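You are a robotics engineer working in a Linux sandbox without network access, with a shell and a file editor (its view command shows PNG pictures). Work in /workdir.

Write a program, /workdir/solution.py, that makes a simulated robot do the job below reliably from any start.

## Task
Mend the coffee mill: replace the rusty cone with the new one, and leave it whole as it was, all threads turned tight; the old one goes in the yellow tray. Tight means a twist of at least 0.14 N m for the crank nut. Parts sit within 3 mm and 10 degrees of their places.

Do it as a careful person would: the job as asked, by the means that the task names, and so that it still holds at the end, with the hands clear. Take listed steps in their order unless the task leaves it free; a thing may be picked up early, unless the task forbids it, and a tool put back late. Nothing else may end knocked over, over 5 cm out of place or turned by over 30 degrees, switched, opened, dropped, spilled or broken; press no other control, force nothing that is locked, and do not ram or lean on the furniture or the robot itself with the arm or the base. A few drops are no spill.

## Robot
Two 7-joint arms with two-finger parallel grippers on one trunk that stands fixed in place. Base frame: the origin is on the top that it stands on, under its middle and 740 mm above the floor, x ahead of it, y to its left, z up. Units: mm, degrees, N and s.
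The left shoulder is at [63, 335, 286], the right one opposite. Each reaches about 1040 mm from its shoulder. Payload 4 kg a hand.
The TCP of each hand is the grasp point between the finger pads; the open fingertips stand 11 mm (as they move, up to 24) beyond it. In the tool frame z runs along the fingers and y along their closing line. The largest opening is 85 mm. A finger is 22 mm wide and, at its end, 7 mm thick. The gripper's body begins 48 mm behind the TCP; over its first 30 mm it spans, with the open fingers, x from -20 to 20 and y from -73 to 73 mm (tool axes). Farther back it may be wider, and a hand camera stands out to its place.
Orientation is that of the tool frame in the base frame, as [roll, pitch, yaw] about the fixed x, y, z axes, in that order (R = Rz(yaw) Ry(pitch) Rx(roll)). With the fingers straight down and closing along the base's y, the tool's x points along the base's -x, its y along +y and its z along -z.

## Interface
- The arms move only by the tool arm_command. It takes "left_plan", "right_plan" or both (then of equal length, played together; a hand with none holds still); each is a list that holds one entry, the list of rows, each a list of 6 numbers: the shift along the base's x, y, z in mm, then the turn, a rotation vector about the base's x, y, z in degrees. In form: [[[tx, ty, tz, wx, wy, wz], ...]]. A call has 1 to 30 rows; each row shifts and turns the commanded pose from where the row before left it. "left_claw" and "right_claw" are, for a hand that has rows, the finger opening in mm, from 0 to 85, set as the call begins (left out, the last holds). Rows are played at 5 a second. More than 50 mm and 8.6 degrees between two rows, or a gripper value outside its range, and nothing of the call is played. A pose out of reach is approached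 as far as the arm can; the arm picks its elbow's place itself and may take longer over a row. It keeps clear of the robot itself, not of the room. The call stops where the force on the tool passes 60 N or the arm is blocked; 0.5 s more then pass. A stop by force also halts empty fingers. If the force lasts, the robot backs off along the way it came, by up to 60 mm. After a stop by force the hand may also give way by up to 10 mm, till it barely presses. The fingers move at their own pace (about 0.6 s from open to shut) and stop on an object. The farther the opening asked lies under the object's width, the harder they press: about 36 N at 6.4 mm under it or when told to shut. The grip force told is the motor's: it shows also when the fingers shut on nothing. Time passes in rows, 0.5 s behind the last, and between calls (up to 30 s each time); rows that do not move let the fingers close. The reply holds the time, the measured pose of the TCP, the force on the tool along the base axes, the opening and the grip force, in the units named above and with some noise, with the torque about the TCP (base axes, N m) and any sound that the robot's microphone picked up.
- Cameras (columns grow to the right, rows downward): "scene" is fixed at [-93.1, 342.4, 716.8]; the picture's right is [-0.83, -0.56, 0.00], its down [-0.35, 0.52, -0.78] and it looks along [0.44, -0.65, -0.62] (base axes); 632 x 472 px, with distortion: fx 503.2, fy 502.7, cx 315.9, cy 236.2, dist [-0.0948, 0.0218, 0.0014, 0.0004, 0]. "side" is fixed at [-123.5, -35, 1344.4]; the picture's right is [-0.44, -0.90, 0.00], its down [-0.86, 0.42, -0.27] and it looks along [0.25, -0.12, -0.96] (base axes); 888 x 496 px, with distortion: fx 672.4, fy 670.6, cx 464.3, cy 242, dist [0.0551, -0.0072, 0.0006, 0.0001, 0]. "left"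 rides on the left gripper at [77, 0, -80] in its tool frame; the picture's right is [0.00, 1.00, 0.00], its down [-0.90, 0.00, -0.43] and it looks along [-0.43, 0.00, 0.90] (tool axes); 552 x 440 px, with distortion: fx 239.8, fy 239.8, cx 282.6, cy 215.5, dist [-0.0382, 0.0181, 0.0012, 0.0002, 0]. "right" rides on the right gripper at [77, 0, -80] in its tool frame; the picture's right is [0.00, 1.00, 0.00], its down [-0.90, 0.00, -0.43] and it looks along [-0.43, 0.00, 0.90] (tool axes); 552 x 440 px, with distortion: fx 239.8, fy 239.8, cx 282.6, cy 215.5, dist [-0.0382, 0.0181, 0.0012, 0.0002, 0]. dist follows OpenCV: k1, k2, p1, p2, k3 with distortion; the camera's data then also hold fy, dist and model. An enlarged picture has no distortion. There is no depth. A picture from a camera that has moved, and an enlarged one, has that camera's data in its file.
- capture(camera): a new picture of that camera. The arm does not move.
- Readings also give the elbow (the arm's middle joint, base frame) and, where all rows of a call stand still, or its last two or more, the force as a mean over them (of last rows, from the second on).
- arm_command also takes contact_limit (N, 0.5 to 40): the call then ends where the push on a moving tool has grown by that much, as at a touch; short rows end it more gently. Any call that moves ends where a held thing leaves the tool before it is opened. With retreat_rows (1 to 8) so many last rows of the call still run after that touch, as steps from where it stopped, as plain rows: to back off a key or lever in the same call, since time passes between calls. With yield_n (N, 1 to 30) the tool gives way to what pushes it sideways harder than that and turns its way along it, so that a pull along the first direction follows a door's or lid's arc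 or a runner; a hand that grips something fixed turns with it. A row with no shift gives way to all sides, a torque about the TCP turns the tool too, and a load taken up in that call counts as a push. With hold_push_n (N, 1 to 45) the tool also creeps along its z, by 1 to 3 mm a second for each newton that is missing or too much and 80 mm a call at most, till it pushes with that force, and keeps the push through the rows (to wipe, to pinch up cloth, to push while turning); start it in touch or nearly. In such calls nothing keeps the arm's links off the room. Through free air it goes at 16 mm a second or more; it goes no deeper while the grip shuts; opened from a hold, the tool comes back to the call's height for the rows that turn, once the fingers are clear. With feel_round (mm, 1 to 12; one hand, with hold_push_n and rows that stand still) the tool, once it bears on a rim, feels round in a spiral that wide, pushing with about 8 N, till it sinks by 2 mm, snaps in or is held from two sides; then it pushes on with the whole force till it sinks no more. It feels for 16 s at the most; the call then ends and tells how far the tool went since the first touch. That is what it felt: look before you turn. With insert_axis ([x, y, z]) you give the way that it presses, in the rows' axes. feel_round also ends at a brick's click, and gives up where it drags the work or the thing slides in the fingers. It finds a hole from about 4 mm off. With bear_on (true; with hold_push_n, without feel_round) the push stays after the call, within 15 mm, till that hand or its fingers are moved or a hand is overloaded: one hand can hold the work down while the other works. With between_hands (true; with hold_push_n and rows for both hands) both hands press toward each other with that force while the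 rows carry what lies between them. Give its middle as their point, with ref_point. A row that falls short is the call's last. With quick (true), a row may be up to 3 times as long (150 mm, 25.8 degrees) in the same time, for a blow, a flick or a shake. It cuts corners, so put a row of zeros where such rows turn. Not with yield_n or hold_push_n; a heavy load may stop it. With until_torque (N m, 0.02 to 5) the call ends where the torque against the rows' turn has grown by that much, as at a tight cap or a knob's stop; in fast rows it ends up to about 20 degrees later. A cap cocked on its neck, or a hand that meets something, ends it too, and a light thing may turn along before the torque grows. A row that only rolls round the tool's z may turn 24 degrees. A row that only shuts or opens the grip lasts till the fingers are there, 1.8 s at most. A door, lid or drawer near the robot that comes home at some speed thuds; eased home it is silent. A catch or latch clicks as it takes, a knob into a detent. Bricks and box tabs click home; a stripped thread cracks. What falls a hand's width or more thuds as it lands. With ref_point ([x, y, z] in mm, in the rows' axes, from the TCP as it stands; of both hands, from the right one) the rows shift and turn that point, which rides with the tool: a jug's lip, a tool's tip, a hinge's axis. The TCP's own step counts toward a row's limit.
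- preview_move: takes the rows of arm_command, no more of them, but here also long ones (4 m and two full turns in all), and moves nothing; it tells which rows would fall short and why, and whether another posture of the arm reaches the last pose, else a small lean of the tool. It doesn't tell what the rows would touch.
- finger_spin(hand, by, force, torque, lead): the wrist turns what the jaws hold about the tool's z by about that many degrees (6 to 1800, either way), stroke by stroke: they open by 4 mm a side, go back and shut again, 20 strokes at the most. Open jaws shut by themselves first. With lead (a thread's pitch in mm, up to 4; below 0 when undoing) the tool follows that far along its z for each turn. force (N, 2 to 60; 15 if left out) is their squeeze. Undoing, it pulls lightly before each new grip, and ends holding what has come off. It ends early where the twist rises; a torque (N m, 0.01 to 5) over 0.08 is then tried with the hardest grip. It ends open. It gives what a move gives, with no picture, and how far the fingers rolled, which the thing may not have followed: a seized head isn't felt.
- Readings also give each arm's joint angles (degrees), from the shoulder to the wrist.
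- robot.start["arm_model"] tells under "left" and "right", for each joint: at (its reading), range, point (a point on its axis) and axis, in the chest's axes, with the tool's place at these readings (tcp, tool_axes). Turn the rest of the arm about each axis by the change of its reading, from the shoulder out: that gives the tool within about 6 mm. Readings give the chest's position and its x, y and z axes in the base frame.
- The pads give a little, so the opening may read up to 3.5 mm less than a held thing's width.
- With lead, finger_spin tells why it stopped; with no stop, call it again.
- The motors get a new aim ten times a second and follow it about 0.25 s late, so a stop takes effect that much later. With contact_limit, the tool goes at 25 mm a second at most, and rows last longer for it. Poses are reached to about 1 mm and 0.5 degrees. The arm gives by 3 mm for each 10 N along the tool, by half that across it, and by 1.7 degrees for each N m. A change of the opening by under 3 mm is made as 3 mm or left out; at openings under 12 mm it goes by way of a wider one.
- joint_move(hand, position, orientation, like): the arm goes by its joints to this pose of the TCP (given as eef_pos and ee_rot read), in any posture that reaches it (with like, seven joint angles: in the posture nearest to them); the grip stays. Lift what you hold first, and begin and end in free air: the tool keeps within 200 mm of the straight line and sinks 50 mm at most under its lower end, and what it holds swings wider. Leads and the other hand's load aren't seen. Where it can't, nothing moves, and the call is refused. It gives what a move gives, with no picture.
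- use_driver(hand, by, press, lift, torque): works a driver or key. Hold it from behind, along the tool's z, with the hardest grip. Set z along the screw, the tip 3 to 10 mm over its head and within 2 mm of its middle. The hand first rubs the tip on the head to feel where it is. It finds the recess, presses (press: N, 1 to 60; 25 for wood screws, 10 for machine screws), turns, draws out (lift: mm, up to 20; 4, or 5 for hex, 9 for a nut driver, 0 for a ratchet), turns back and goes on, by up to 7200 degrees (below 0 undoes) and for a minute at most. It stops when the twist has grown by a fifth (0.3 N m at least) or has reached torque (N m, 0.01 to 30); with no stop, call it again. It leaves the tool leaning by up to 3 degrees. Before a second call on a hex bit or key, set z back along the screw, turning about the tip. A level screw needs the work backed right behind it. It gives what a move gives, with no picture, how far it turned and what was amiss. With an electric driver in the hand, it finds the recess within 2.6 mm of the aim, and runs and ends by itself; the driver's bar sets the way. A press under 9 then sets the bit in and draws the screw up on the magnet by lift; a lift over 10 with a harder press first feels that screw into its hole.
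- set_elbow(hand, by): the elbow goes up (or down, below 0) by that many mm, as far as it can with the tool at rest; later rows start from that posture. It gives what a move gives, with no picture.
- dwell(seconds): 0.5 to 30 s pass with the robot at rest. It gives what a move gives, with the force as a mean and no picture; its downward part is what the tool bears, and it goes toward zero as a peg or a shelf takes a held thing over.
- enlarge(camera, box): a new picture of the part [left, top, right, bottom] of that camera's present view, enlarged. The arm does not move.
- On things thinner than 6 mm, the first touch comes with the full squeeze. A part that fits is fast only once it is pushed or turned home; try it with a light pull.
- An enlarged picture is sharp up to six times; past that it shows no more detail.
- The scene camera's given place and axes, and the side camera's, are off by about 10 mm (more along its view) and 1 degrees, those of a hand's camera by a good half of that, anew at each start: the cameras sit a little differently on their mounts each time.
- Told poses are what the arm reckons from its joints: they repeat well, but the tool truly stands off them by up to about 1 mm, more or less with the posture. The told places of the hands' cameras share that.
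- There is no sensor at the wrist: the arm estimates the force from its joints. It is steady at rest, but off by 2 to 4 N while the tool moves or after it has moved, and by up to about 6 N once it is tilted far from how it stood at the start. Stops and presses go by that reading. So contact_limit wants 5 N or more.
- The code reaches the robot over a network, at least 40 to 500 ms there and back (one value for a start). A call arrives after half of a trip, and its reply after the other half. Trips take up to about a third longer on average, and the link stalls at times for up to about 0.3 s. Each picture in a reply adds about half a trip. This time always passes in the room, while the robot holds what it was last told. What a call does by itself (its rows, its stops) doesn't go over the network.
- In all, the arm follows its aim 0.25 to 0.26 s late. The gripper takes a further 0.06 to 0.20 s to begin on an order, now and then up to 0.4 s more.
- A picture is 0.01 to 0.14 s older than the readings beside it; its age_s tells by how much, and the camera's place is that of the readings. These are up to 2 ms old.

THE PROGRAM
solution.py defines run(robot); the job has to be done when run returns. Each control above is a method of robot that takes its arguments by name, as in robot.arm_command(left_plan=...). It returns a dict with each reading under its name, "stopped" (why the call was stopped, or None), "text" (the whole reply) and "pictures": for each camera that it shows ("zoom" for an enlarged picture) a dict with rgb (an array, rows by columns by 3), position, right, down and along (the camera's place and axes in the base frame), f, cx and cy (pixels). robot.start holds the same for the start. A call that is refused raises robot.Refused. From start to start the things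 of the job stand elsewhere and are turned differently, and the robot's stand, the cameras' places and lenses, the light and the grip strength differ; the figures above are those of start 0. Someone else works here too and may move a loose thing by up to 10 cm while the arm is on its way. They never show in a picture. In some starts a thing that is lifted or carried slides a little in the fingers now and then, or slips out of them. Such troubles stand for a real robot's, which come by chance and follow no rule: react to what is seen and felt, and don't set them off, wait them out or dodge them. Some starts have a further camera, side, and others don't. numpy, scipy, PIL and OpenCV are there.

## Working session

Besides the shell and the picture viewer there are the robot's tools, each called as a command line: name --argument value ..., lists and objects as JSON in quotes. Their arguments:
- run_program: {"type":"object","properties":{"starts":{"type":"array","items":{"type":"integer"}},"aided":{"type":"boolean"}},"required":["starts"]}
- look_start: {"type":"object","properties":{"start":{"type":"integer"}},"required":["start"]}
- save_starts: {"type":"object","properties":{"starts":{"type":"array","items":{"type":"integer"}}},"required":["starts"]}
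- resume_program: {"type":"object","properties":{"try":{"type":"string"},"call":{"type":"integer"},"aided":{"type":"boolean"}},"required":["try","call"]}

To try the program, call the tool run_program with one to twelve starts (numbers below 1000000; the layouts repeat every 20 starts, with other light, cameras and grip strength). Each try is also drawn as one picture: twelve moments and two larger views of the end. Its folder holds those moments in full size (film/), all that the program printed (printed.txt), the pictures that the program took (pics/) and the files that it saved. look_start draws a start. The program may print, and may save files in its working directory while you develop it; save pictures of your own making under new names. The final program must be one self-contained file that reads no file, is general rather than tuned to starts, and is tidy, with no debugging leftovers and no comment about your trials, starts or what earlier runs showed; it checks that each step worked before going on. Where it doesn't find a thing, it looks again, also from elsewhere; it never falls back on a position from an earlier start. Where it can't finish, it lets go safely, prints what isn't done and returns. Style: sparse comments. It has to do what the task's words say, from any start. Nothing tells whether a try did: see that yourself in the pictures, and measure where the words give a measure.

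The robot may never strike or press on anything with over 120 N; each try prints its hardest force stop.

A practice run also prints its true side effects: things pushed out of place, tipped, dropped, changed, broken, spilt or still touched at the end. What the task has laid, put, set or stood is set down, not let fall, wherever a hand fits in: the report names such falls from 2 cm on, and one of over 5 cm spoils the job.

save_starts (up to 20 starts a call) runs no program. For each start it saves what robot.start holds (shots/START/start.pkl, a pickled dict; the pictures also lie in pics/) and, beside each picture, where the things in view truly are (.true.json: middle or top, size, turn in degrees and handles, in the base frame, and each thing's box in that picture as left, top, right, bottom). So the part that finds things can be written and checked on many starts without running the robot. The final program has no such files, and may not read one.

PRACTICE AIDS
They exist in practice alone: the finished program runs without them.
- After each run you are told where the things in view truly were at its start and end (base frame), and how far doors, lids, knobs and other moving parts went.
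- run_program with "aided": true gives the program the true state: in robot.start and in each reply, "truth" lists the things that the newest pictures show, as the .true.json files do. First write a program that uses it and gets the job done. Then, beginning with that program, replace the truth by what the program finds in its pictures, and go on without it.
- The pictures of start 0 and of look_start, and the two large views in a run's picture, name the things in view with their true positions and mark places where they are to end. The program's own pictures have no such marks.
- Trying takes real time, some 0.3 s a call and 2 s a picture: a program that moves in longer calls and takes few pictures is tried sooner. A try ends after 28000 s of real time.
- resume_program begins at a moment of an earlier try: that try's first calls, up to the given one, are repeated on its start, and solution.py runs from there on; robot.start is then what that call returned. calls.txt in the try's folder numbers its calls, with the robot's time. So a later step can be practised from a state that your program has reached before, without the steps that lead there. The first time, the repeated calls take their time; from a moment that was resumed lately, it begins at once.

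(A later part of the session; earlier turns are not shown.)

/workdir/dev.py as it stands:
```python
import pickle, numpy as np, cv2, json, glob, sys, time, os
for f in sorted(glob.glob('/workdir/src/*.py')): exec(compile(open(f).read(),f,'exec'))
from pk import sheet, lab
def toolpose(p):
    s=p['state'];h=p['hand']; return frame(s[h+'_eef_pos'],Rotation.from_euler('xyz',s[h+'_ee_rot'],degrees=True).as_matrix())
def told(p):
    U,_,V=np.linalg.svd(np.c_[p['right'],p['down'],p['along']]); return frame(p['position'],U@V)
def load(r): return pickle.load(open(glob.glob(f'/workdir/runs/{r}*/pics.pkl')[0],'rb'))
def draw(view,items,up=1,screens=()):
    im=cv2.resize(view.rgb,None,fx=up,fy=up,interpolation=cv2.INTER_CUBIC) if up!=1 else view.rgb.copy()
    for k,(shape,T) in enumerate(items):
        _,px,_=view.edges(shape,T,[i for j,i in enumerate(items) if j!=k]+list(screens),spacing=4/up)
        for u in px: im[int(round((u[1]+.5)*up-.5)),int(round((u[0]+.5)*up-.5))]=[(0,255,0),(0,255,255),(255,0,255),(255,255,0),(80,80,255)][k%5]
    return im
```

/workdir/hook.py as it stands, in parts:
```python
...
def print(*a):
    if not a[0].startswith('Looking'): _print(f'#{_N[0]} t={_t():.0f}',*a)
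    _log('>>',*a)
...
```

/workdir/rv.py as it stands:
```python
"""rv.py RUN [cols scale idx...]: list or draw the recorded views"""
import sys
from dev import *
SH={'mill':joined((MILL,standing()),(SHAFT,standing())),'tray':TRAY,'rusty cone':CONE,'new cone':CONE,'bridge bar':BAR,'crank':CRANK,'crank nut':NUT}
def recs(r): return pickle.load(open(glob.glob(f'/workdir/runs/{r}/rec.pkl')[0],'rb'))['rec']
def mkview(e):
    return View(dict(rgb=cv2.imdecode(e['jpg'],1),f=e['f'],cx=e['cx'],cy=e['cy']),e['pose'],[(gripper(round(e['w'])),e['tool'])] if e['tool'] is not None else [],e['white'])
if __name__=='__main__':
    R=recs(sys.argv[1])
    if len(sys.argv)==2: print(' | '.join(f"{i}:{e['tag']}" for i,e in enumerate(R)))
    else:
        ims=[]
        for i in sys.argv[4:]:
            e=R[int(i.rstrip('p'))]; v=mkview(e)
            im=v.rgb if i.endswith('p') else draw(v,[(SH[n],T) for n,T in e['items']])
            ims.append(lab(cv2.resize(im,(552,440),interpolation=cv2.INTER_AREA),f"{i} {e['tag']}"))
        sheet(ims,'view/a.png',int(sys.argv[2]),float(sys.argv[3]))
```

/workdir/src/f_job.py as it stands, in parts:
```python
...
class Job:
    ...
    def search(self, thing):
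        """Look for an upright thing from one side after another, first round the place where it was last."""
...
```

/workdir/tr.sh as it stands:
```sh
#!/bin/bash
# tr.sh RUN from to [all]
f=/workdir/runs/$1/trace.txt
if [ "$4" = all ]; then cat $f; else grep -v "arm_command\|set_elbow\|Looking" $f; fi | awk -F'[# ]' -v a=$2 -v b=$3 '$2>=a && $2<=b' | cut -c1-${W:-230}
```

```bash
cd /workdir; python rv.py 020_start3 | tr '|' '\n' | tail -22 | tr '\n' '|'; echo; ./tr.sh 020_start5 163 345
```

```text
 62:320 mill 0.65 | 63:322 hold True | 64:329 bridge bar 0.57 | 65:332 crank 0.42 | 66:336 crank 0.46 | 67:353 all hunt 0.00 | 68:360 all hunt 0.91 | 69:367 all hunt 0.85 | 70:370 relook | 71:373 relook | 72:382 all | 73:384 hold False | 74:387 all | 75:389 hold True | 76:395 all | 77:397 hold True | 78:403 all | 79:405 hold True | 80:411 all | 81:413 hold True | 82:420 all | 83:422 hold True|
#163 t=240 >> Trouble: the crank nut slipped out of the fingers.
#172 t=245 hunt crank nut 0.00 (230.9,-107.3,12.7 y166.8 l87.2) [233.4 -97.2  13.2] TRUE [233.0, -97.0, 13.0] y-14.0 t90
#180 t=261 hunt crank nut 1.02 (230.7,-106.6,11.6 y173.9 l89.4) [233.1 -96.4  11.7] TRUE [233.0, -97.0, 13.0] y-14.0 t90
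#188 t=282 hunt crank nut 0.97 (231.0,-106.8,11.5 y175.3 l89.6) [233.1 -96.6  11.5] TRUE [233.0, -97.0, 13.0] y-14.0 t90
#188 t=282 >> Trouble: no hand can get at the crank nut.
#188 t=282 plan crank (181.1,-24.1,101.1 y-176.2 l0.0) left kind (0, 0, 180) at [ 0.   0.  16.1] w 18 33 picktilt 0 aside (314.0,-4.3,0.5 y80.0 l3.0) puttilt 3
#191 t=303 examine mill q=0.61 col=0.83 (181.1,-23.8,-0.9 y-86.8 l0.0) from (181.1,-24.1,-0.9 y-86.8 l0.0) TRUE [181.0, -24.0, 63.0] y-87.0 t0
#191 t=303 plan crank (181.1,-23.8,101.1 y-176.2 l0.0) left kind (0, 0, 180) at [ 0.   0.  16.1] w 18 33 picktilt 0 aside (314.0,-4.1,0.5 y80.0 l3.0) puttilt 3
#194 t=305 examine mill q=0.63 col=0.90 (181.5,-24.1,-0.3 y-86.8 l0.0) from (181.1,-23.8,-0.9 y-86.8 l0.0) TRUE [181.0, -24.0, 63.0] y-87.0 t0
#199 t=313 plan crank (181.5,-24.1,101.7 y-176.2 l0.0) left kind (0, 0, 180) at [ 0.4 -0.  16.6] w 18 33 picktilt 0 aside (314.4,-4.3,0.5 y80.0 l3.0) puttilt 3
#204 t=320 hold crank ok=True q=0.64 shift [-0.22 -0.1  -1.76] turn [-0.   5.6  0.5] (314.1,-4.7,37.4 y79.6 l8.4) TRUE [322.0, 38.0, 50.0] y80.0 t9
#209 t=326 examine crank q=0.47 col=0.93 (314.5,-4.0,0.5 y80.2 l3.0) from (314.4,-4.3,0.5 y80.0 l3.0) TRUE [322.0, 37.0, 19.0] y80.0 t2
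#216 t=328 hunt crank nut 0.00 (230.9,-107.2,12.9 y-16.8 l87.6) [233.5 -97.1  13.4] TRUE [233.0, -97.0, 13.0] y-14.0 t90
#223 t=341 hunt crank nut 1.02 (230.8,-106.7,11.6 y-10.7 l89.0) [233.  -96.5  11.8] TRUE [233.0, -97.0, 13.0] y-14.0 t90
#231 t=360 hunt crank nut 1.01 (230.8,-106.9,11.6 y-11.1 l89.4) [233.  -96.6  11.7] TRUE [233.0, -97.0, 13.0] y-14.0 t90
#231 t=360 plan crank nut (230.8,-106.9,11.6 y-11.1 l89.4) left kind (0, 260, 0) at [-4.  -0.  20.3] w 26.5 34 picktilt 19 aside (72.6,-165.6,8.7 y-56.9 l59.3) puttilt 41
#234 t=381 relook crank nut [  0.61 203.33] (230.2,-106.5,11.2 y-11.8 l88.5) TRUE [233.0, -97.0, 13.0] y-14.0 t90
#234 t=381 plan crank nut (230.2,-106.5,11.2 y-11.8 l88.5) right kind (0, 100, 0) at [ 0.   0.  20.3] w 26.5 42 picktilt 19 aside (372.9,254.7,8.1 y-55.3 l55.9) puttilt 44
#234 t=381 plan crank nut (230.2,-106.5,11.2 y-11.8 l88.5) right kind (0, 100, 0) at [ 0.   0.  20.3] w 26.5 42 picktilt 19 aside (372.9,254.7,8.1 y-55.3 l55.9) puttilt 44
#242 t=411 relook crank nut [  0.71 243.99] (230.6,-106.5,11.4 y-14.8 l90.8) TRUE [233.0, -97.0, 13.0] y-14.0 t90
#242 t=411 >> Trouble: no hand can get at the crank nut.
#242 t=411 plan bridge bar (181.5,-24.1,83.7 y-86.8 l0.0) left kind (0, 0, 0) at [ 0.   0.  16.1] w 18 33 picktilt 0 aside (101.5,-164.1,0.0 y-160.0 l0.0) puttilt 0
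#249 t=431 examine mill q=0.59 col=0.94 (181.5,-24.1,-0.7 y-86.8 l0.0) from (181.5,-24.1,-0.3 y-86.8 l0.0) TRUE [181.0, -24.0, 63.0] y-87.0 t0
#249 t=431 plan bridge bar (181.5,-24.1,83.3 y-86.8 l0.0) left kind (0, 0, 0) at [ 0.   0.  16.1] w 18 33 picktilt 0 aside (101.5,-164.1,0.0 y-160.0 l0.0) puttilt 0
#252 t=434 examine mill q=0.61 col=0.90 (181.2,-24.1,-0.2 y-86.8 l0.0) from (181.5,-24.1,-0.7 y-86.8 l0.0) TRUE [181.0, -24.0, 63.0] y-87.0 t0
#257 t=442 plan bridge bar (181.2,-24.1,83.8 y-86.8 l0.0) left kind (0, 0, 0) at [-0.1 -0.  16. ] w 18 33 picktilt 0 aside (101.2,-164.1,0.0 y-160.0 l0.0) puttilt 0
#263 t=449 hold bridge bar ok=True q=0.56 shift [-0.26 -0.13  0.81] turn [-0.1 -0.2 -0. ] (102.1,-164.5,34.3 y-160.1 l0.2) TRUE [102.0, -164.0, 44.0] y-160.0 t0
#268 t=456 examine bridge bar q=0.56 col=0.93 (101.0,-165.1,-0.0 y-160.2 l0.0) from (101.2,-164.1,0.0 y-160.0 l0.0) TRUE [102.0, -165.0, 9.0] y-160.0 t0
#275 t=461 hunt crank nut 0.00 (510.2,88.3,8.8 y173.7 l60.1) [512.8  79.6  14. ] TRUE [233.0, -97.0, 13.0] y-14.0 t90
#282 t=473 hunt crank nut 0.97 (230.1,-106.4,10.7 y-11.0 l88.2) [232.7 -96.2  11. ] TRUE [233.0, -97.0, 13.0] y-14.0 t90
#290 t=492 hunt crank nut 0.97 (230.5,-106.9,11.3 y-11.4 l89.4) [232.7 -96.7  11.4] TRUE [233.0, -97.0, 13.0] y-14.0 t90
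#290 t=492 plan crank nut (230.5,-106.9,11.3 y-11.4 l89.4) right kind (0, 100, 0) at [ 0.   0.  20.3] w 26.5 42 picktilt 18 aside (372.7,254.7,8.1 y-55.3 l55.9) puttilt 44
#297 t=528 relook crank nut [  0.71 245.83] (230.6,-106.7,11.0 y-14.7 l90.7) TRUE [233.0, -97.0, 13.0] y-14.0 t90
#297 t=528 plan crank nut (230.6,-106.7,11.0 y-14.7 l90.7) right kind (0, 260, 0) at [-4.  -0.  20.3] w 26.5 34 picktilt 17 aside (264.4,-135.7,8.7 y-176.9 l59.3) puttilt 41
#297 t=528 plan crank nut (230.6,-106.7,11.0 y-14.7 l90.7) right kind (0, 260, 0) at [-4.  -0.  20.3] w 26.5 34 picktilt 17 aside (264.4,-135.7,8.7 y-176.9 l59.3) puttilt 41
#301 t=542 relook crank nut [  0.65 205.44] (230.6,-106.0,11.9 y-12.0 l88.8) TRUE [233.0, -97.0, 13.0] y-14.0 t90
#301 t=542 plan crank nut (230.6,-106.0,11.9 y-12.0 l88.8) right kind (0, 100, 0) at [ 0.   0.  18.8] w 26.5 34 picktilt 19 aside (372.7,254.7,8.1 y-55.3 l55.9) puttilt 44
#301 t=542 plan crank nut (230.6,-106.0,11.9 y-12.0 l88.8) right kind (0, 100, 0) at [ 0.   0.  18.8] w 26.5 34 picktilt 19 aside (372.7,254.7,8.1 y-55.3 l55.9) puttilt 44
#305 t=556 relook crank nut [  0.72 243.65] (230.7,-106.9,11.4 y-14.8 l90.8) TRUE [233.0, -97.0, 13.0] y-14.0 t90
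#305 t=556 plan crank nut (230.7,-106.9,11.4 y-14.8 l90.8) right kind (0, 260, 0) at [-4.  -0.  20.3] w 26.5 34 picktilt 18 aside (264.4,-135.7,8.7 y-176.9 l59.3) puttilt 41
#305 t=556 plan crank nut (230.7,-106.9,11.4 y-14.8 l90.8) right kind (0, 260, 0) at [-4.  -0.  20.3] w 26.5 34 picktilt 18 aside (264.4,-135.7,8.7 y-176.9 l59.3) puttilt 41
#309 t=570 relook crank nut [  0.64 203.83] (230.6,-106.1,11.9 y-12.0 l88.8) TRUE [233.0, -97.0, 13.0] y-14.0 t90
#309 t=570 plan crank nut (230.6,-106.1,11.9 y-12.0 l88.8) right kind (0, 100, 0) at [ 0.   0.  18.8] w 26.5 34 picktilt 20 aside (372.7,254.7,8.1 y-55.3 l55.9) puttilt 44
#309 t=570 plan crank nut (230.6,-106.1,11.9 y-12.0 l88.8) right kind (0, 100, 0) at [ 0.   0.  18.8] w 26.5 34 picktilt 20 aside (372.7,254.7,8.1 y-55.3 l55.9) puttilt 44
#313 t=585 relook crank nut [  0.71 245.19] (230.4,-106.8,11.3 y-14.8 l90.8) TRUE [233.0, -97.0, 13.0] y-14.0 t90
#313 t=585 plan crank nut (230.4,-106.8,11.3 y-14.8 l90.8) right kind (0, 260, 0) at [-4.  -0.  20.3] w 26.5 34 picktilt 18 aside (264.4,-135.7,8.7 y-176.9 l59.3) puttilt 41
#313 t=585 plan crank nut (230.4,-106.8,11.3 y-14.8 l90.8) right kind (0, 260, 0) at [-4.  -0.  20.3] w 26.5 34 picktilt 18 aside (264.4,-135.7,8.7 y-176.9 l59.3) puttilt 41
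#317 t=600 relook crank nut [  0.65 205.66] (230.8,-106.1,11.9 y-12.3 l88.8) TRUE [233.0, -97.0, 13.0] y-14.0 t90
#317 t=600 plan crank nut (230.8,-106.1,11.9 y-12.3 l88.8) right kind (0, 100, 0) at [ 0.   0.  18.8] w 26.5 34 picktilt 19 aside (372.7,254.7,8.1 y-55.3 l55.9) puttilt 44
#317 t=600 plan crank nut (230.8,-106.1,11.9 y-12.3 l88.8) right kind (0, 100, 0) at [ 0.   0.  18.8] w 26.5 34 picktilt 19 aside (372.7,254.7,8.1 y-55.3 l55.9) puttilt 44
#321 t=614 relook crank nut [  0.72 245.33] (230.6,-106.9,11.3 y-15.0 l90.9) TRUE [233.0, -97.0, 13.0] y-14.0 t90
#321 t=614 plan crank nut (230.6,-106.9,11.3 y-15.0 l90.9) right kind (0, 260, 0) at [-4.  -0.  20.3] w 26.5 34 picktilt 18 aside (264.4,-135.7,8.7 y-176.9 l59.3) puttilt 41
#321 t=614 plan crank nut (230.6,-106.9,11.3 y-15.0 l90.9) right kind (0, 260, 0) at [-4.  -0.  20.3] w 26.5 34 picktilt 18 aside (264.4,-135.7,8.7 y-176.9 l59.3) puttilt 41
#325 t=628 relook crank nut [  0.65 201.68] (230.6,-106.3,11.7 y-11.7 l88.8) TRUE [233.0, -97.0, 13.0] y-14.0 t90
#325 t=628 plan crank nut (230.6,-106.3,11.7 y-11.7 l88.8) right kind (0, 260, 0) at [-4.  -0.  20.3] w 26.5 34 picktilt 20 aside (264.4,-135.7,8.7 y-176.9 l59.3) puttilt 41
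#330 t=635 relook crank nut [  0.61 212.54] (230.6,-106.1,12.1 y-12.5 l88.9) TRUE [233.0, -97.0, 13.0] y-14.0 t90
#335 t=644 plan crank nut (230.6,-106.1,12.1 y-12.5 l88.9) right kind (0, 260, 0) at [-4.  -0.  20.5] w 26.5 34 picktilt 19 aside (264.4,-135.7,8.7 y-176.9 l59.2) puttilt 41
#341 t=653 hold crank nut ok=False q=0.72 shift [1.59 0.11 4.15] turn [-0.  -3.5  0.1] (263.6,-138.2,38.8 y-174.6 l55.4) TRUE [261.0, -146.0, 45.0] y143.0 t57
#341 t=653 >> Trouble: the crank nut has shifted in the fingers.
#341 t=653 >> Stopping, as no hand can get at the crank nut. Not done: put the rusty cone in the tray, fit the new cone, fit the bridge bar, fit the crank, fit the crank nut, tighten the nut.
```

```bash
cd /workdir; ./tr.sh 020_start7 426 490;  python rv.py 020_start7 | tr '|' '\n' | tail -14 | tr '\n' '|'; echo; python rv.py 020_start2 | tr '|' '\n' | sed -n 15,32p | tr '\n' '|'
```

```text
#426 t=578 >> Trouble: the crank nut slipped out of the fingers.
#435 t=584 hunt crank nut 0.00 (433.0,-47.3,12.5 y77.9 l87.5) [422.8 -45.2  12.9] TRUE [423.0, -45.0, 13.0] y-102.0 t90
#442 t=596 hunt crank nut 1.02 (433.5,-47.3,13.3 y77.6 l88.2) [423.3 -45.1  13.6] TRUE [423.0, -45.0, 13.0] y-102.0 t90
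#453 t=624 hunt crank nut 0.90 (433.2,-47.4,12.5 y77.3 l90.1) [423.  -45.1  12.5] TRUE [423.0, -45.0, 13.0] y-102.0 t90
#453 t=624 plan crank nut (433.2,-47.4,12.5 y77.3 l90.1) left kind (0, 70, 0) at [ 8.  -0.  15.8] w 26.5 42 picktilt 21 aside (557.7,-133.0,9.2 y-59.4 l26.0) puttilt 44
#456 t=640 relook crank nut [  0.62 194.45] (433.2,-47.5,11.8 y77.5 l91.6) TRUE [423.0, -45.0, 13.0] y-102.0 t90
#456 t=640 plan crank nut (433.2,-47.5,11.8 y77.5 l91.6) left kind (0, 70, 0) at [ 8.  -0.  15.8] w 26.5 42 picktilt 23 aside (557.7,-133.0,9.2 y-59.4 l26.0) puttilt 44
#460 t=645 relook crank nut [  0.63 174.54] (433.2,-47.7,12.1 y76.9 l90.7) TRUE [423.0, -45.0, 13.0] y-102.0 t90
#465 t=654 plan crank nut (433.2,-47.7,12.1 y76.9 l90.7) left kind (0, 70, 0) at [ 8.7 -0.  15.9] w 26.5 42 picktilt 22 aside (557.7,-133.0,9.6 y-59.4 l26.0) puttilt 44
#470 t=667 >> Trouble: the spot is taken.
#470 t=667 plan crank nut (433.2,-47.7,12.1 y76.9 l90.7) left kind (0, 70, 0) at [ 8.7 -0.  15.9] w 26.5 42 picktilt 22 aside (344.0,-246.5,9.6 y140.6 l26.0) puttilt 44
#475 t=678 >> Trouble: the spot is taken.
#475 t=678 plan crank nut (433.2,-47.7,12.1 y76.9 l90.7) left kind (0, 70, 0) at [ 8.7 -0.  15.9] w 26.5 42 picktilt 22 aside (422.5,-245.9,9.6 y160.6 l26.0) puttilt 44
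#478 t=680 >> Trouble: the spot is taken.
#478 t=680 plan crank nut (433.2,-47.7,12.1 y76.9 l90.7) left kind (0, 70, 0) at [ 8.7 -0.  15.9] w 26.5 42 picktilt 22 aside (597.7,-93.0,9.6 y-59.4 l26.0) puttilt 44
#483 t=691 >> Trouble: the spot is taken.
#483 t=691 plan crank nut (433.2,-47.7,12.1 y76.9 l90.7) left kind (0, 70, 0) at [ 8.7 -0.  15.9] w 26.5 42 picktilt 22 aside (497.0,-211.6,9.6 y-79.4 l26.0) puttilt 44
#487 t=699 >> Trouble: the spot is taken.
#487 t=699 plan crank nut (433.2,-47.7,12.1 y76.9 l90.7) left kind (0, 70, 0) at [ 8.7 -0.  15.9] w 26.5 42 picktilt 22 aside (597.0,-171.6,9.6 y-79.4 l26.0) puttilt 44
#490 t=705 >> Trouble: the spot is taken.
#490 t=705 >> Stopping, as no hand can get at the crank nut. Not done: fit the crank nut, tighten the nut.
 76:417 crank nut 0.68 | 77:435 all hunt 0.00 | 78:442 all hunt 1.02 | 79:453 all hunt 0.90 | 80:456 relook | 81:460 relook | 82:470 all | 83:475 all | 84:478 all | 85:483 all | 86:487 all | 87:490 all | 88:494 all | 89:496 hold True|
 14:126 mill 0.66 | 15:129 nut 119.89 | 16:153 all | 17:157 all | 18:160 all | 19:162 hold True | 20:167 crank nut 0.60 | 21:170 mill 0.64 | 22:173 mill 0.66 | 23:181 all | 24:185 all | 25:187 hold True | 26:192 crank 0.52 | 27:195 mill 0.67 | 28:199 mill 0.68 | 29:217 all hunt 0.00 | 30:224 all hunt 1.10 | 31:232 all hunt 1.11 |
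```

```bash
cd /workdir; python rv.py 020_start7 3 0.75 82 83 84 85 86 87; cp view/a.png view/b.png;  python rv.py 020_start3 2 1 71 73 75 83; cp view/a.png view/c.png; python rv.py 020_start2 3 0.75 16 17 23
```

```text
(no output)
```

View /workdir/view/b.png

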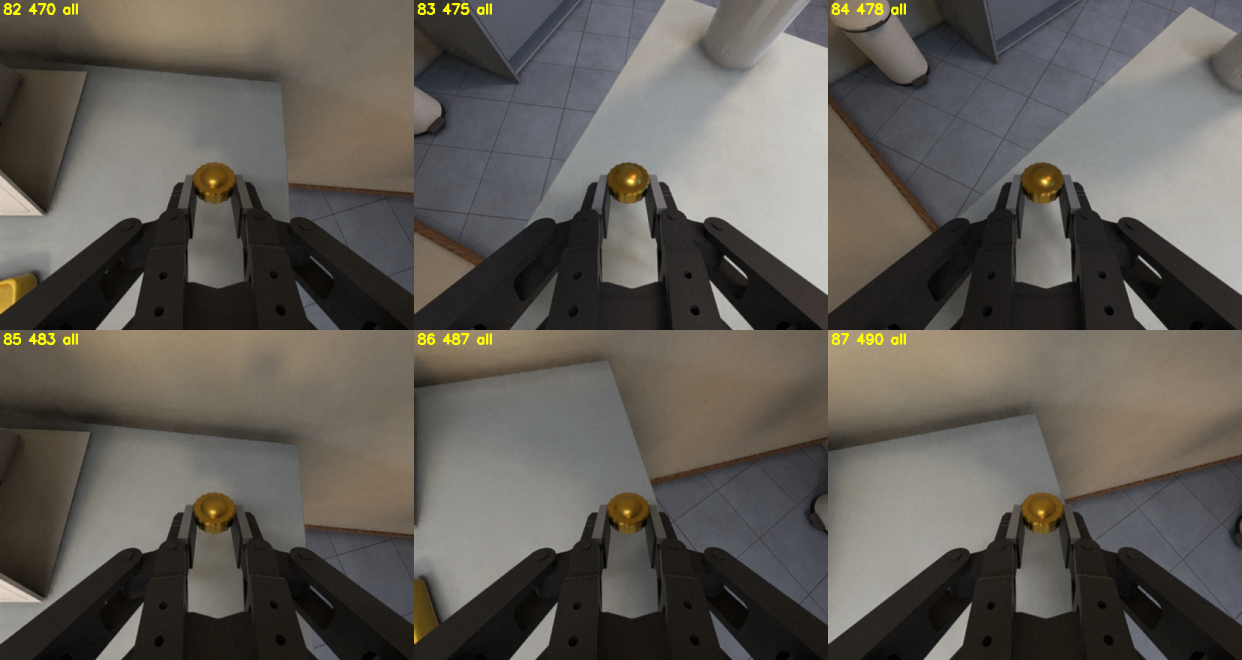

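View /workdir/view/c.png

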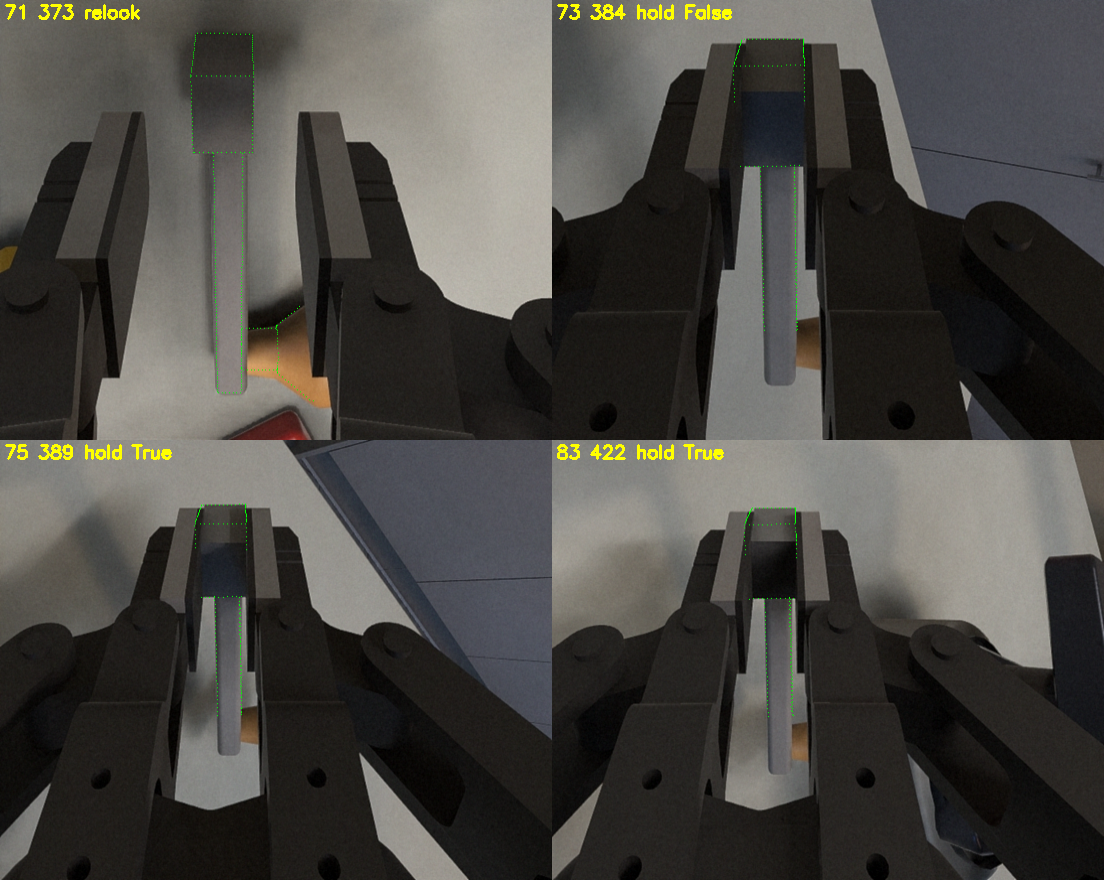

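View /workdir/view/a.png

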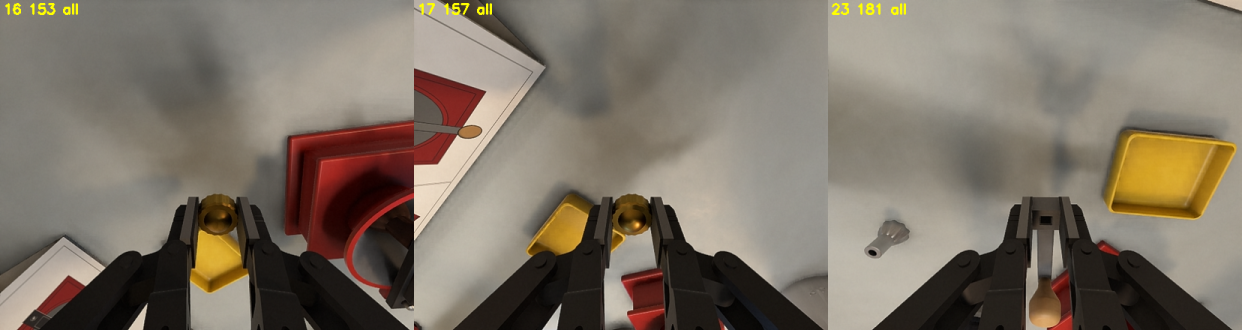

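```bash
cd /workdir; grep -h "hold.*ok=False" runs/019*/trace.txt runs/020*/trace.txt | cut -c1-190; echo; grep -H "hold.*shift" runs/01[5-7]*/trace.txt | python -c "
import sys,re,numpy as np
for l in sys.stdin:
    m=re.search(r'shift \[(.*?)\] turn \[(.*?)\]',l)
    if m:
        a=np.array(m[1].split(),float); b=np.array(m[2].split(),float)
        if np.linalg.norm(a)>2.5 or (np.linalg.norm(b)>3 and 'hold crank ' not in l or np.linalg.norm(b)>8): print(l.strip()[5:200])
"; echo; ./tr.sh 020_start6 371 700 | grep -v "hunt\|examine\|relook" | cut -c1-200 | awk '!/plan/ || $0!=p {print} {p=$0}' | head -70
```

```text
#188 t=253 hold crank ok=False q=0.65 shift [-0.61 -0.01 -0.88] turn [ 0.   6.6 -0.2] (326.0,204.1,35.6 y-60.0 l9.6) TRUE [347.0, 167.0, 49.0] y-60.0 t9
#240 t=339 hold rusty cone ok=False q=0.48 shift [-2.26  0.03  5.69] turn [-0.  -0.1 -0.4] (203.1,-236.7,33.1 y-116.5 l0.3) TRUE [204.0, -239.0, 53.0] y-109.0 t0
#193 t=304 hold crank ok=False q=0.66 shift [-0.4  -0.05 -1.06] turn [0.  6.5 0.1] (197.3,-228.9,36.4 y160.0 l9.3) TRUE [158.0, -214.0, 50.0] y160.0 t9
#1149 t=2108 hold crank ok=False q=0.35 shift [ 2.58  0.28 -8.65] turn [ 0.   0.3 -1.1] (356.0,16.7,63.4 y165.1 l38.0) TRUE [376.0, 107.0, 12.0] y138.0 t83
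#384 t=563 hold crank ok=False q=0.50 shift [ 6.94 -0.21 -9.24] turn [ -0.3 -17.9  -1. ] (424.5,-223.6,64.3 y-178.3 l32.9) TRUE [382.0, -255.0, 66.0] y-164.0 t34
#341 t=653 hold crank nut ok=False q=0.72 shift [1.59 0.11 4.15] turn [-0.  -3.5  0.1] (263.6,-138.2,38.8 y-174.6 l55.4) TRUE [261.0, -146.0, 45.0] y143.0 t57
#491 t=877 hold crank ok=False q=0.54 shift [ 1.2  -0.5   2.83] turn [-0.   7.6 -0. ] (281.0,-40.4,51.7 y50.2 l34.4) TRUE [316.0, -15.0, 62.0] y44.0 t33

015_start1/trace.txt:#255 t=330 hold rusty cone q=0.55 shift [ 2.35  0.01 -2.74] turn [-0.2  1.3 -0. ] (265.4,-211.4,39.3 y85.4 l1.2) TRUE [264.0, -215.0, 55.0] y48.0 t0
015_start5/trace.txt:#192 t=271 hold crank q=0.56 shift [-3.97 -0.09  2.5 ] turn [-0.   6.4  0.3] (118.9,-162.5,32.9 y159.3 l6.6) TRUE [83.0, -148.0, 51.0] y160.0 t9
015_start6/trace.txt:#161 t=255 hold crank nut q=0.72 shift [ 0.06  0.03 -4.04] turn [ 0.1  0.5 -0. ] (297.1,-158.4,38.9 y160.1 l0.5) TRUE [297.0, -158.0, 49.0] y-174.0 t0

#371 t=646 >> Trouble: the bridge bar was not where it had been.
#385 t=660 plan bridge bar (353.9,-57.7,-2.1 y-39.4 l0.9) left kind (0, 0, 0) at [ 0.   0.  19.1] w 18 33 picktilt 1 mill (157.1,-117.9,82.9 y-121.3 l0.0) puttilt 0
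#388 t=676 plan bridge bar (353.9,-57.7,-2.0 y-39.2 l0.5) left kind (0, 0, 0) at [ 0.   0.  19.1] w 18 33 picktilt 0 mill (157.1,-117.9,82.9 y-121.3 l0.0) puttilt 0
#396 t=688 plan bridge bar (354.0,-57.8,-2.0 y-39.2 l0.6) left kind (0, 0, 0) at [-0.2 -0.  19.3] w 18 33 picktilt 1 mill (157.1,-117.9,82.9 y-121.3 l0.0) puttilt 0
#401 t=697 hold bridge bar ok=True q=0.60 shift [-0.52  0.03 -0.48] turn [ 0.2  0.2 -0.2] (156.9,-117.0,136.4 y-121.7 l0.1) TRUE [157.0, -118.0, 147.0] y-122.0 t1
#408 t=707 plan crank (184.3,106.7,9.2 y-89.1 l77.8) right kind (2, 160, 0) at [ 0.   0.  19.1] w 12 27 picktilt 21 aside (297.9,-56.8,22.5 y-16.1 l31.6) puttilt 59
#415 t=732 plan crank (184.4,106.8,9.5 y-88.8 l77.3) right kind (2, 160, 0) at [ 0.   0.  19.1] w 12 27 picktilt 21 aside (297.9,-56.8,22.5 y-16.1 l31.6) puttilt 59
#425 t=748 plan crank (184.3,106.9,9.3 y-88.8 l77.1) right kind (2, 160, 0) at [-0.7  0.  19.4] w 12 27 picktilt 21 aside (297.8,-56.9,22.4 y-16.1 l31.4) puttilt 59
#430 t=755 hold crank ok=True q=0.53 shift [ 0.49  0.76 -0.89] turn [-0.1 -0.1  0.4] (297.4,-55.5,57.3 y-16.3 l31.1) TRUE [337.0, -78.0, 64.0] y-16.0 t31
#436 t=766   preview right hand would fall short: row 4, 5, 6, 7 (row 4: joint 6 at its end (1 is at the shoulder); short by 52.0 mm and 2.0 degrees; another posture of the arm reaches the last pose)
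#437 t=766   preview right hand would fall short: row 4, 5 (row 4: joint 6 at its end (1 is at the shoulder); short by 21.0 mm and 1.0 degrees; another posture of the arm reaches the last pose)
#440 t=771   preview right hand would fall short: row 2, 3, 4, 6 (row 2: joint 6 at its end (1 is at the shoulder); short by 15.0 mm and 1.0 degrees; another posture of the arm reaches the last pose)
#441 t=771   preview right hand would fall short: row 2, 3, 4 (row 2: joint 6 at its end (1 is at the shoulder); short by 15.0 mm and 1.0 degrees; another posture of the arm reaches the last pose)
#442 t=771   preview right hand would fall short: row 1, 2 (row 1: joint 6 at its end (1 is at the shoulder); short by 6.0 mm and 0.0 degrees; another posture of the arm reaches the last pose)
#443 t=771   preview right hand would fall short: row 1, 2, 3 (row 1: joint 6 at its end (1 is at the shoulder); short by 7.0 mm and 0.0 degrees; another posture of the arm reaches the last pose)
#446 t=774   preview right hand would fall short: row 1, 2, 3, 5 (row 1: joint 6 at its end (1 is at the shoulder); short by 9.0 mm and 0.0 degrees; another posture of the arm reaches the last pose)
#447 t=774   preview right hand would fall short: row 1, 2, 3 (row 1: joint 6 at its end (1 is at the shoulder); short by 9.0 mm and 0.0 degrees; another posture of the arm reaches the last pose)
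#448 t=774   preview right hand would fall short: row 2 (row 2: joint 6 at its end (1 is at the shoulder); short by 4.0 mm and 1.0 degrees; another posture of the arm reaches the last pose)
#449 t=774   preview right hand would fall short: row 2 (row 2: joint 6 at its end (1 is at the shoulder); short by 25.0 mm and 1.0 degrees; another posture of the arm reaches the last pose)
#472 t=831 plan crank (293.4,-65.4,6.7 y-12.6 l67.6) right kind (2, 170, 1) at [-0.   0.  24.6] w 12 27 picktilt 23 aside (278.6,-39.4,18.8 y43.8 l34.6) puttilt 56
#476 t=854 plan crank (294.2,-65.5,6.7 y-12.9 l67.6) right kind (2, 170, 1) at [-0.   0.  24.6] w 12 27 picktilt 23 aside (278.6,-39.4,18.8 y43.8 l34.6) puttilt 56
#486 t=871 plan crank (293.6,-65.4,6.3 y-13.0 l66.9) right kind (2, 170, 1) at [-0.2  0.  24.8] w 12 27 picktilt 24 aside (278.6,-39.5,19.1 y43.9 l34.7) puttilt 56
#491 t=877 hold crank ok=False q=0.54 shift [ 1.2  -0.5   2.83] turn [-0.   7.6 -0. ] (281.0,-40.4,51.7 y50.2 l34.4) TRUE [316.0, -15.0, 62.0] y44.0 t33
#491 t=877 >> Trouble: the crank has shifted in the fingers.
#491 t=877 plan crank (293.6,-65.4,6.3 y-13.0 l66.9) right kind (2, 170, 1) at [ 1.  -0.5 27.6] w 12 27 picktilt 23 aside (313.3,-86.1,22.7 y24.4 l34.4) puttilt 60
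#496 t=882 hold crank ok=True q=0.55 shift [ 0.4  -0.22  0.13] turn [-0.   0.6  0.1] (313.7,-86.9,56.6 y24.9 l34.3) TRUE [357.0, -78.0, 64.0] y18.0 t33
#530 t=958 plan crank (311.7,-92.2,8.7 y24.9 l78.4) left kind (2, 180, 0) at [-0.   0.  19.1] w 12 27 picktilt 12 aside (355.2,-19.6,23.2 y165.0 l37.5) puttilt 57
#537 t=996 plan crank (311.5,-92.1,8.0 y24.5 l77.4) left kind (2, 180, 0) at [-0.   0.  19.1] w 12 27 picktilt 13 aside (355.2,-19.6,23.2 y165.0 l37.5) puttilt 57
#547 t=1012 plan crank (311.7,-91.9,8.6 y24.6 l78.3) left kind (2, 180, 0) at [-0.1  0.  18.7] w 12 27 picktilt 12 aside (355.2,-19.6,23.4 y165.0 l37.6) puttilt 57
#553 t=1022 hold crank ok=True q=0.72 shift [ 0.13  0.51 -0.49] turn [ 0.1 -0.3 -0.5] (354.7,-20.9,58.6 y165.3 l37.5) TRUE [316.0, 2.0, 64.0] y165.0 t37
#580 t=1071 plan crank (357.5,-17.0,8.1 y167.2 l78.2) right kind (4, 320, 1) at [ 0.   0.  17.4] w 24.8 40 picktilt 38 aside (343.8,142.1,0.5 y100.0 l3.0) puttilt 40
#585 t=1098   preview right hand would fall short: row 14, 15, 16 (row 14: joint 6 at its end (1 is at the shoulder); short by 69.0 mm and 9.0 degrees; another posture of the arm reaches the last pose
#586 t=1098   preview right hand would fall short: row 14, 15, 16 (row 14: joint 6 at its end (1 is at the shoulder); short by 49.0 mm and 7.0 degrees; another posture of the arm reaches the last pose
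#587 t=1098   preview right hand would fall short: row 14, 15, 16 (row 14: joint 6 at its end (1 is at the shoulder); short by 15.0 mm and 2.0 degrees; another posture of the arm reaches the last pose
#588 t=1098   preview right hand would fall short: row 14, 15, 16 (row 14: joint 6 at its end (1 is at the shoulder); short by 34.0 mm and 4.0 degrees; another posture of the arm reaches the last pose
#589 t=1098   preview right hand would fall short: row 15, 16 (row 15: joint 6 at its end (1 is at the shoulder); short by 67.0 mm and 8.0 degrees; another posture of the arm reaches the last pose)
#590 t=1098   preview right hand would fall short: row 15 (row 15: joint 6 at its end (1 is at the shoulder); short by 44.0 mm and 5.0 degrees; another posture of the arm reaches the last pose)
#591 t=1098   preview right hand would fall short: row 15 (row 15: joint 6 at its end (1 is at the shoulder); short by 53.0 mm and 7.0 degrees; another posture of the arm reaches the last pose)
#592 t=1098   preview right hand would fall short: row 14 (row 14: joint 6 at its end (1 is at the shoulder); short by 34.0 mm and 4.0 degrees; another posture of the arm reaches the last pose)
#596 t=1111 plan crank (358.8,-17.1,9.7 y167.4 l76.4) right kind (4, 320, 1) at [ 0.   0.  15.9] w 24.8 40 picktilt 36 aside (343.8,142.1,0.5 y100.0 l3.0) puttilt 40
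#604 t=1125 plan crank (358.9,-17.1,9.5 y167.4 l76.7) right kind (4, 320, 1) at [ 0.2  0.  17.6] w 24.8 40 picktilt 36 aside (343.8,142.1,0.5 y100.0 l3.0) puttilt 41
#607 t=1130 >> Trouble: the spot is taken.
#607 t=1130 plan crank (358.9,-17.1,9.5 y167.4 l76.7) right kind (4, 320, 1) at [ 0.2  0.  17.6] w 24.8 40 picktilt 36 aside (377.1,247.0,0.5 y120.0 l3.0) puttilt 41
#612 t=1135 hold crank ok=True q=0.71 shift [0.1  0.   0.02] turn [-0.5 -0.6 -0.5] (376.8,247.4,35.3 y120.1 l3.3) TRUE [357.0, 282.0, 52.0] y120.0 t3
#617 t=1142 plan crank (377.3,247.4,0.5 y120.0 l3.0) right kind (4, 330, 0) at [-0.   0.  15.9] w 24.8 40 picktilt 30 aside (265.4,-23.9,0.5 y40.0 l3.0) puttilt 30
#621 t=1154 plan crank (377.9,247.6,0.5 y119.3 l3.0) right kind (4, 330, 0) at [-0.   0.  15.9] w 24.8 40 picktilt 30 aside (265.4,-23.9,0.5 y40.0 l3.0) puttilt 30
#631 t=1167 plan crank (377.6,247.2,0.5 y119.4 l3.0) right kind (4, 330, 0) at [-0.4  0.  15.7] w 24.8 40 picktilt 30 aside (265.4,-23.9,0.5 y40.0 l3.0) puttilt 30
#636 t=1174 hold crank ok=True q=0.61 shift [ 0.09  0.09 -1.29] turn [-0.1 -0.8  0.3] (266.1,-22.7,35.9 y39.9 l2.7) TRUE [297.0, 3.0, 54.0] y41.0 t2
#641 t=1182 plan crank (266.4,-24.4,0.5 y39.7 l3.0) left kind (0, 0, 1) at [ 0.   0.  16.1] w 18 33 picktilt 3 mill (156.7,-117.7,100.6 y148.9 l0.0) puttilt 0
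#648 t=1206 plan crank (265.3,-24.1,0.5 y40.7 l3.0) left kind (0, 0, 1) at [ 0.   0.  16.1] w 18 33 picktilt 3 mill (156.7,-117.7,100.6 y148.9 l0.0) puttilt 0
#658 t=1218 plan crank (265.6,-24.2,0.5 y40.7 l3.0) left kind (0, 0, 1) at [-0.2 -0.  16. ] w 18 33 picktilt 3 mill (156.7,-117.7,100.6 y148.9 l0.0) puttilt 0
#660 t=1221 FORCED DROP crank (249.6,-41.6,89.8 y59.4 l2.6)
#662 t=1224 >> Trouble: the crank slipped out of the fingers.
#685 t=1262 plan crank (227.0,-84.4,16.7 y81.9 l78.3) right kind (4, 290, 0) at [ 0.   0.  17.4] w 24.8 40 picktilt 12 aside (256.4,-24.2,3.6 y20.2 l22.8) puttilt 47
#692 t=1301 plan crank (227.7,-84.4,18.1 y82.0 l77.9) right kind (4, 290, 0) at [-4.   0.  15.9] w 24.8 40 picktilt 12 aside (256.4,-24.2,3.6 y20.2 l22.8) puttilt 47
```

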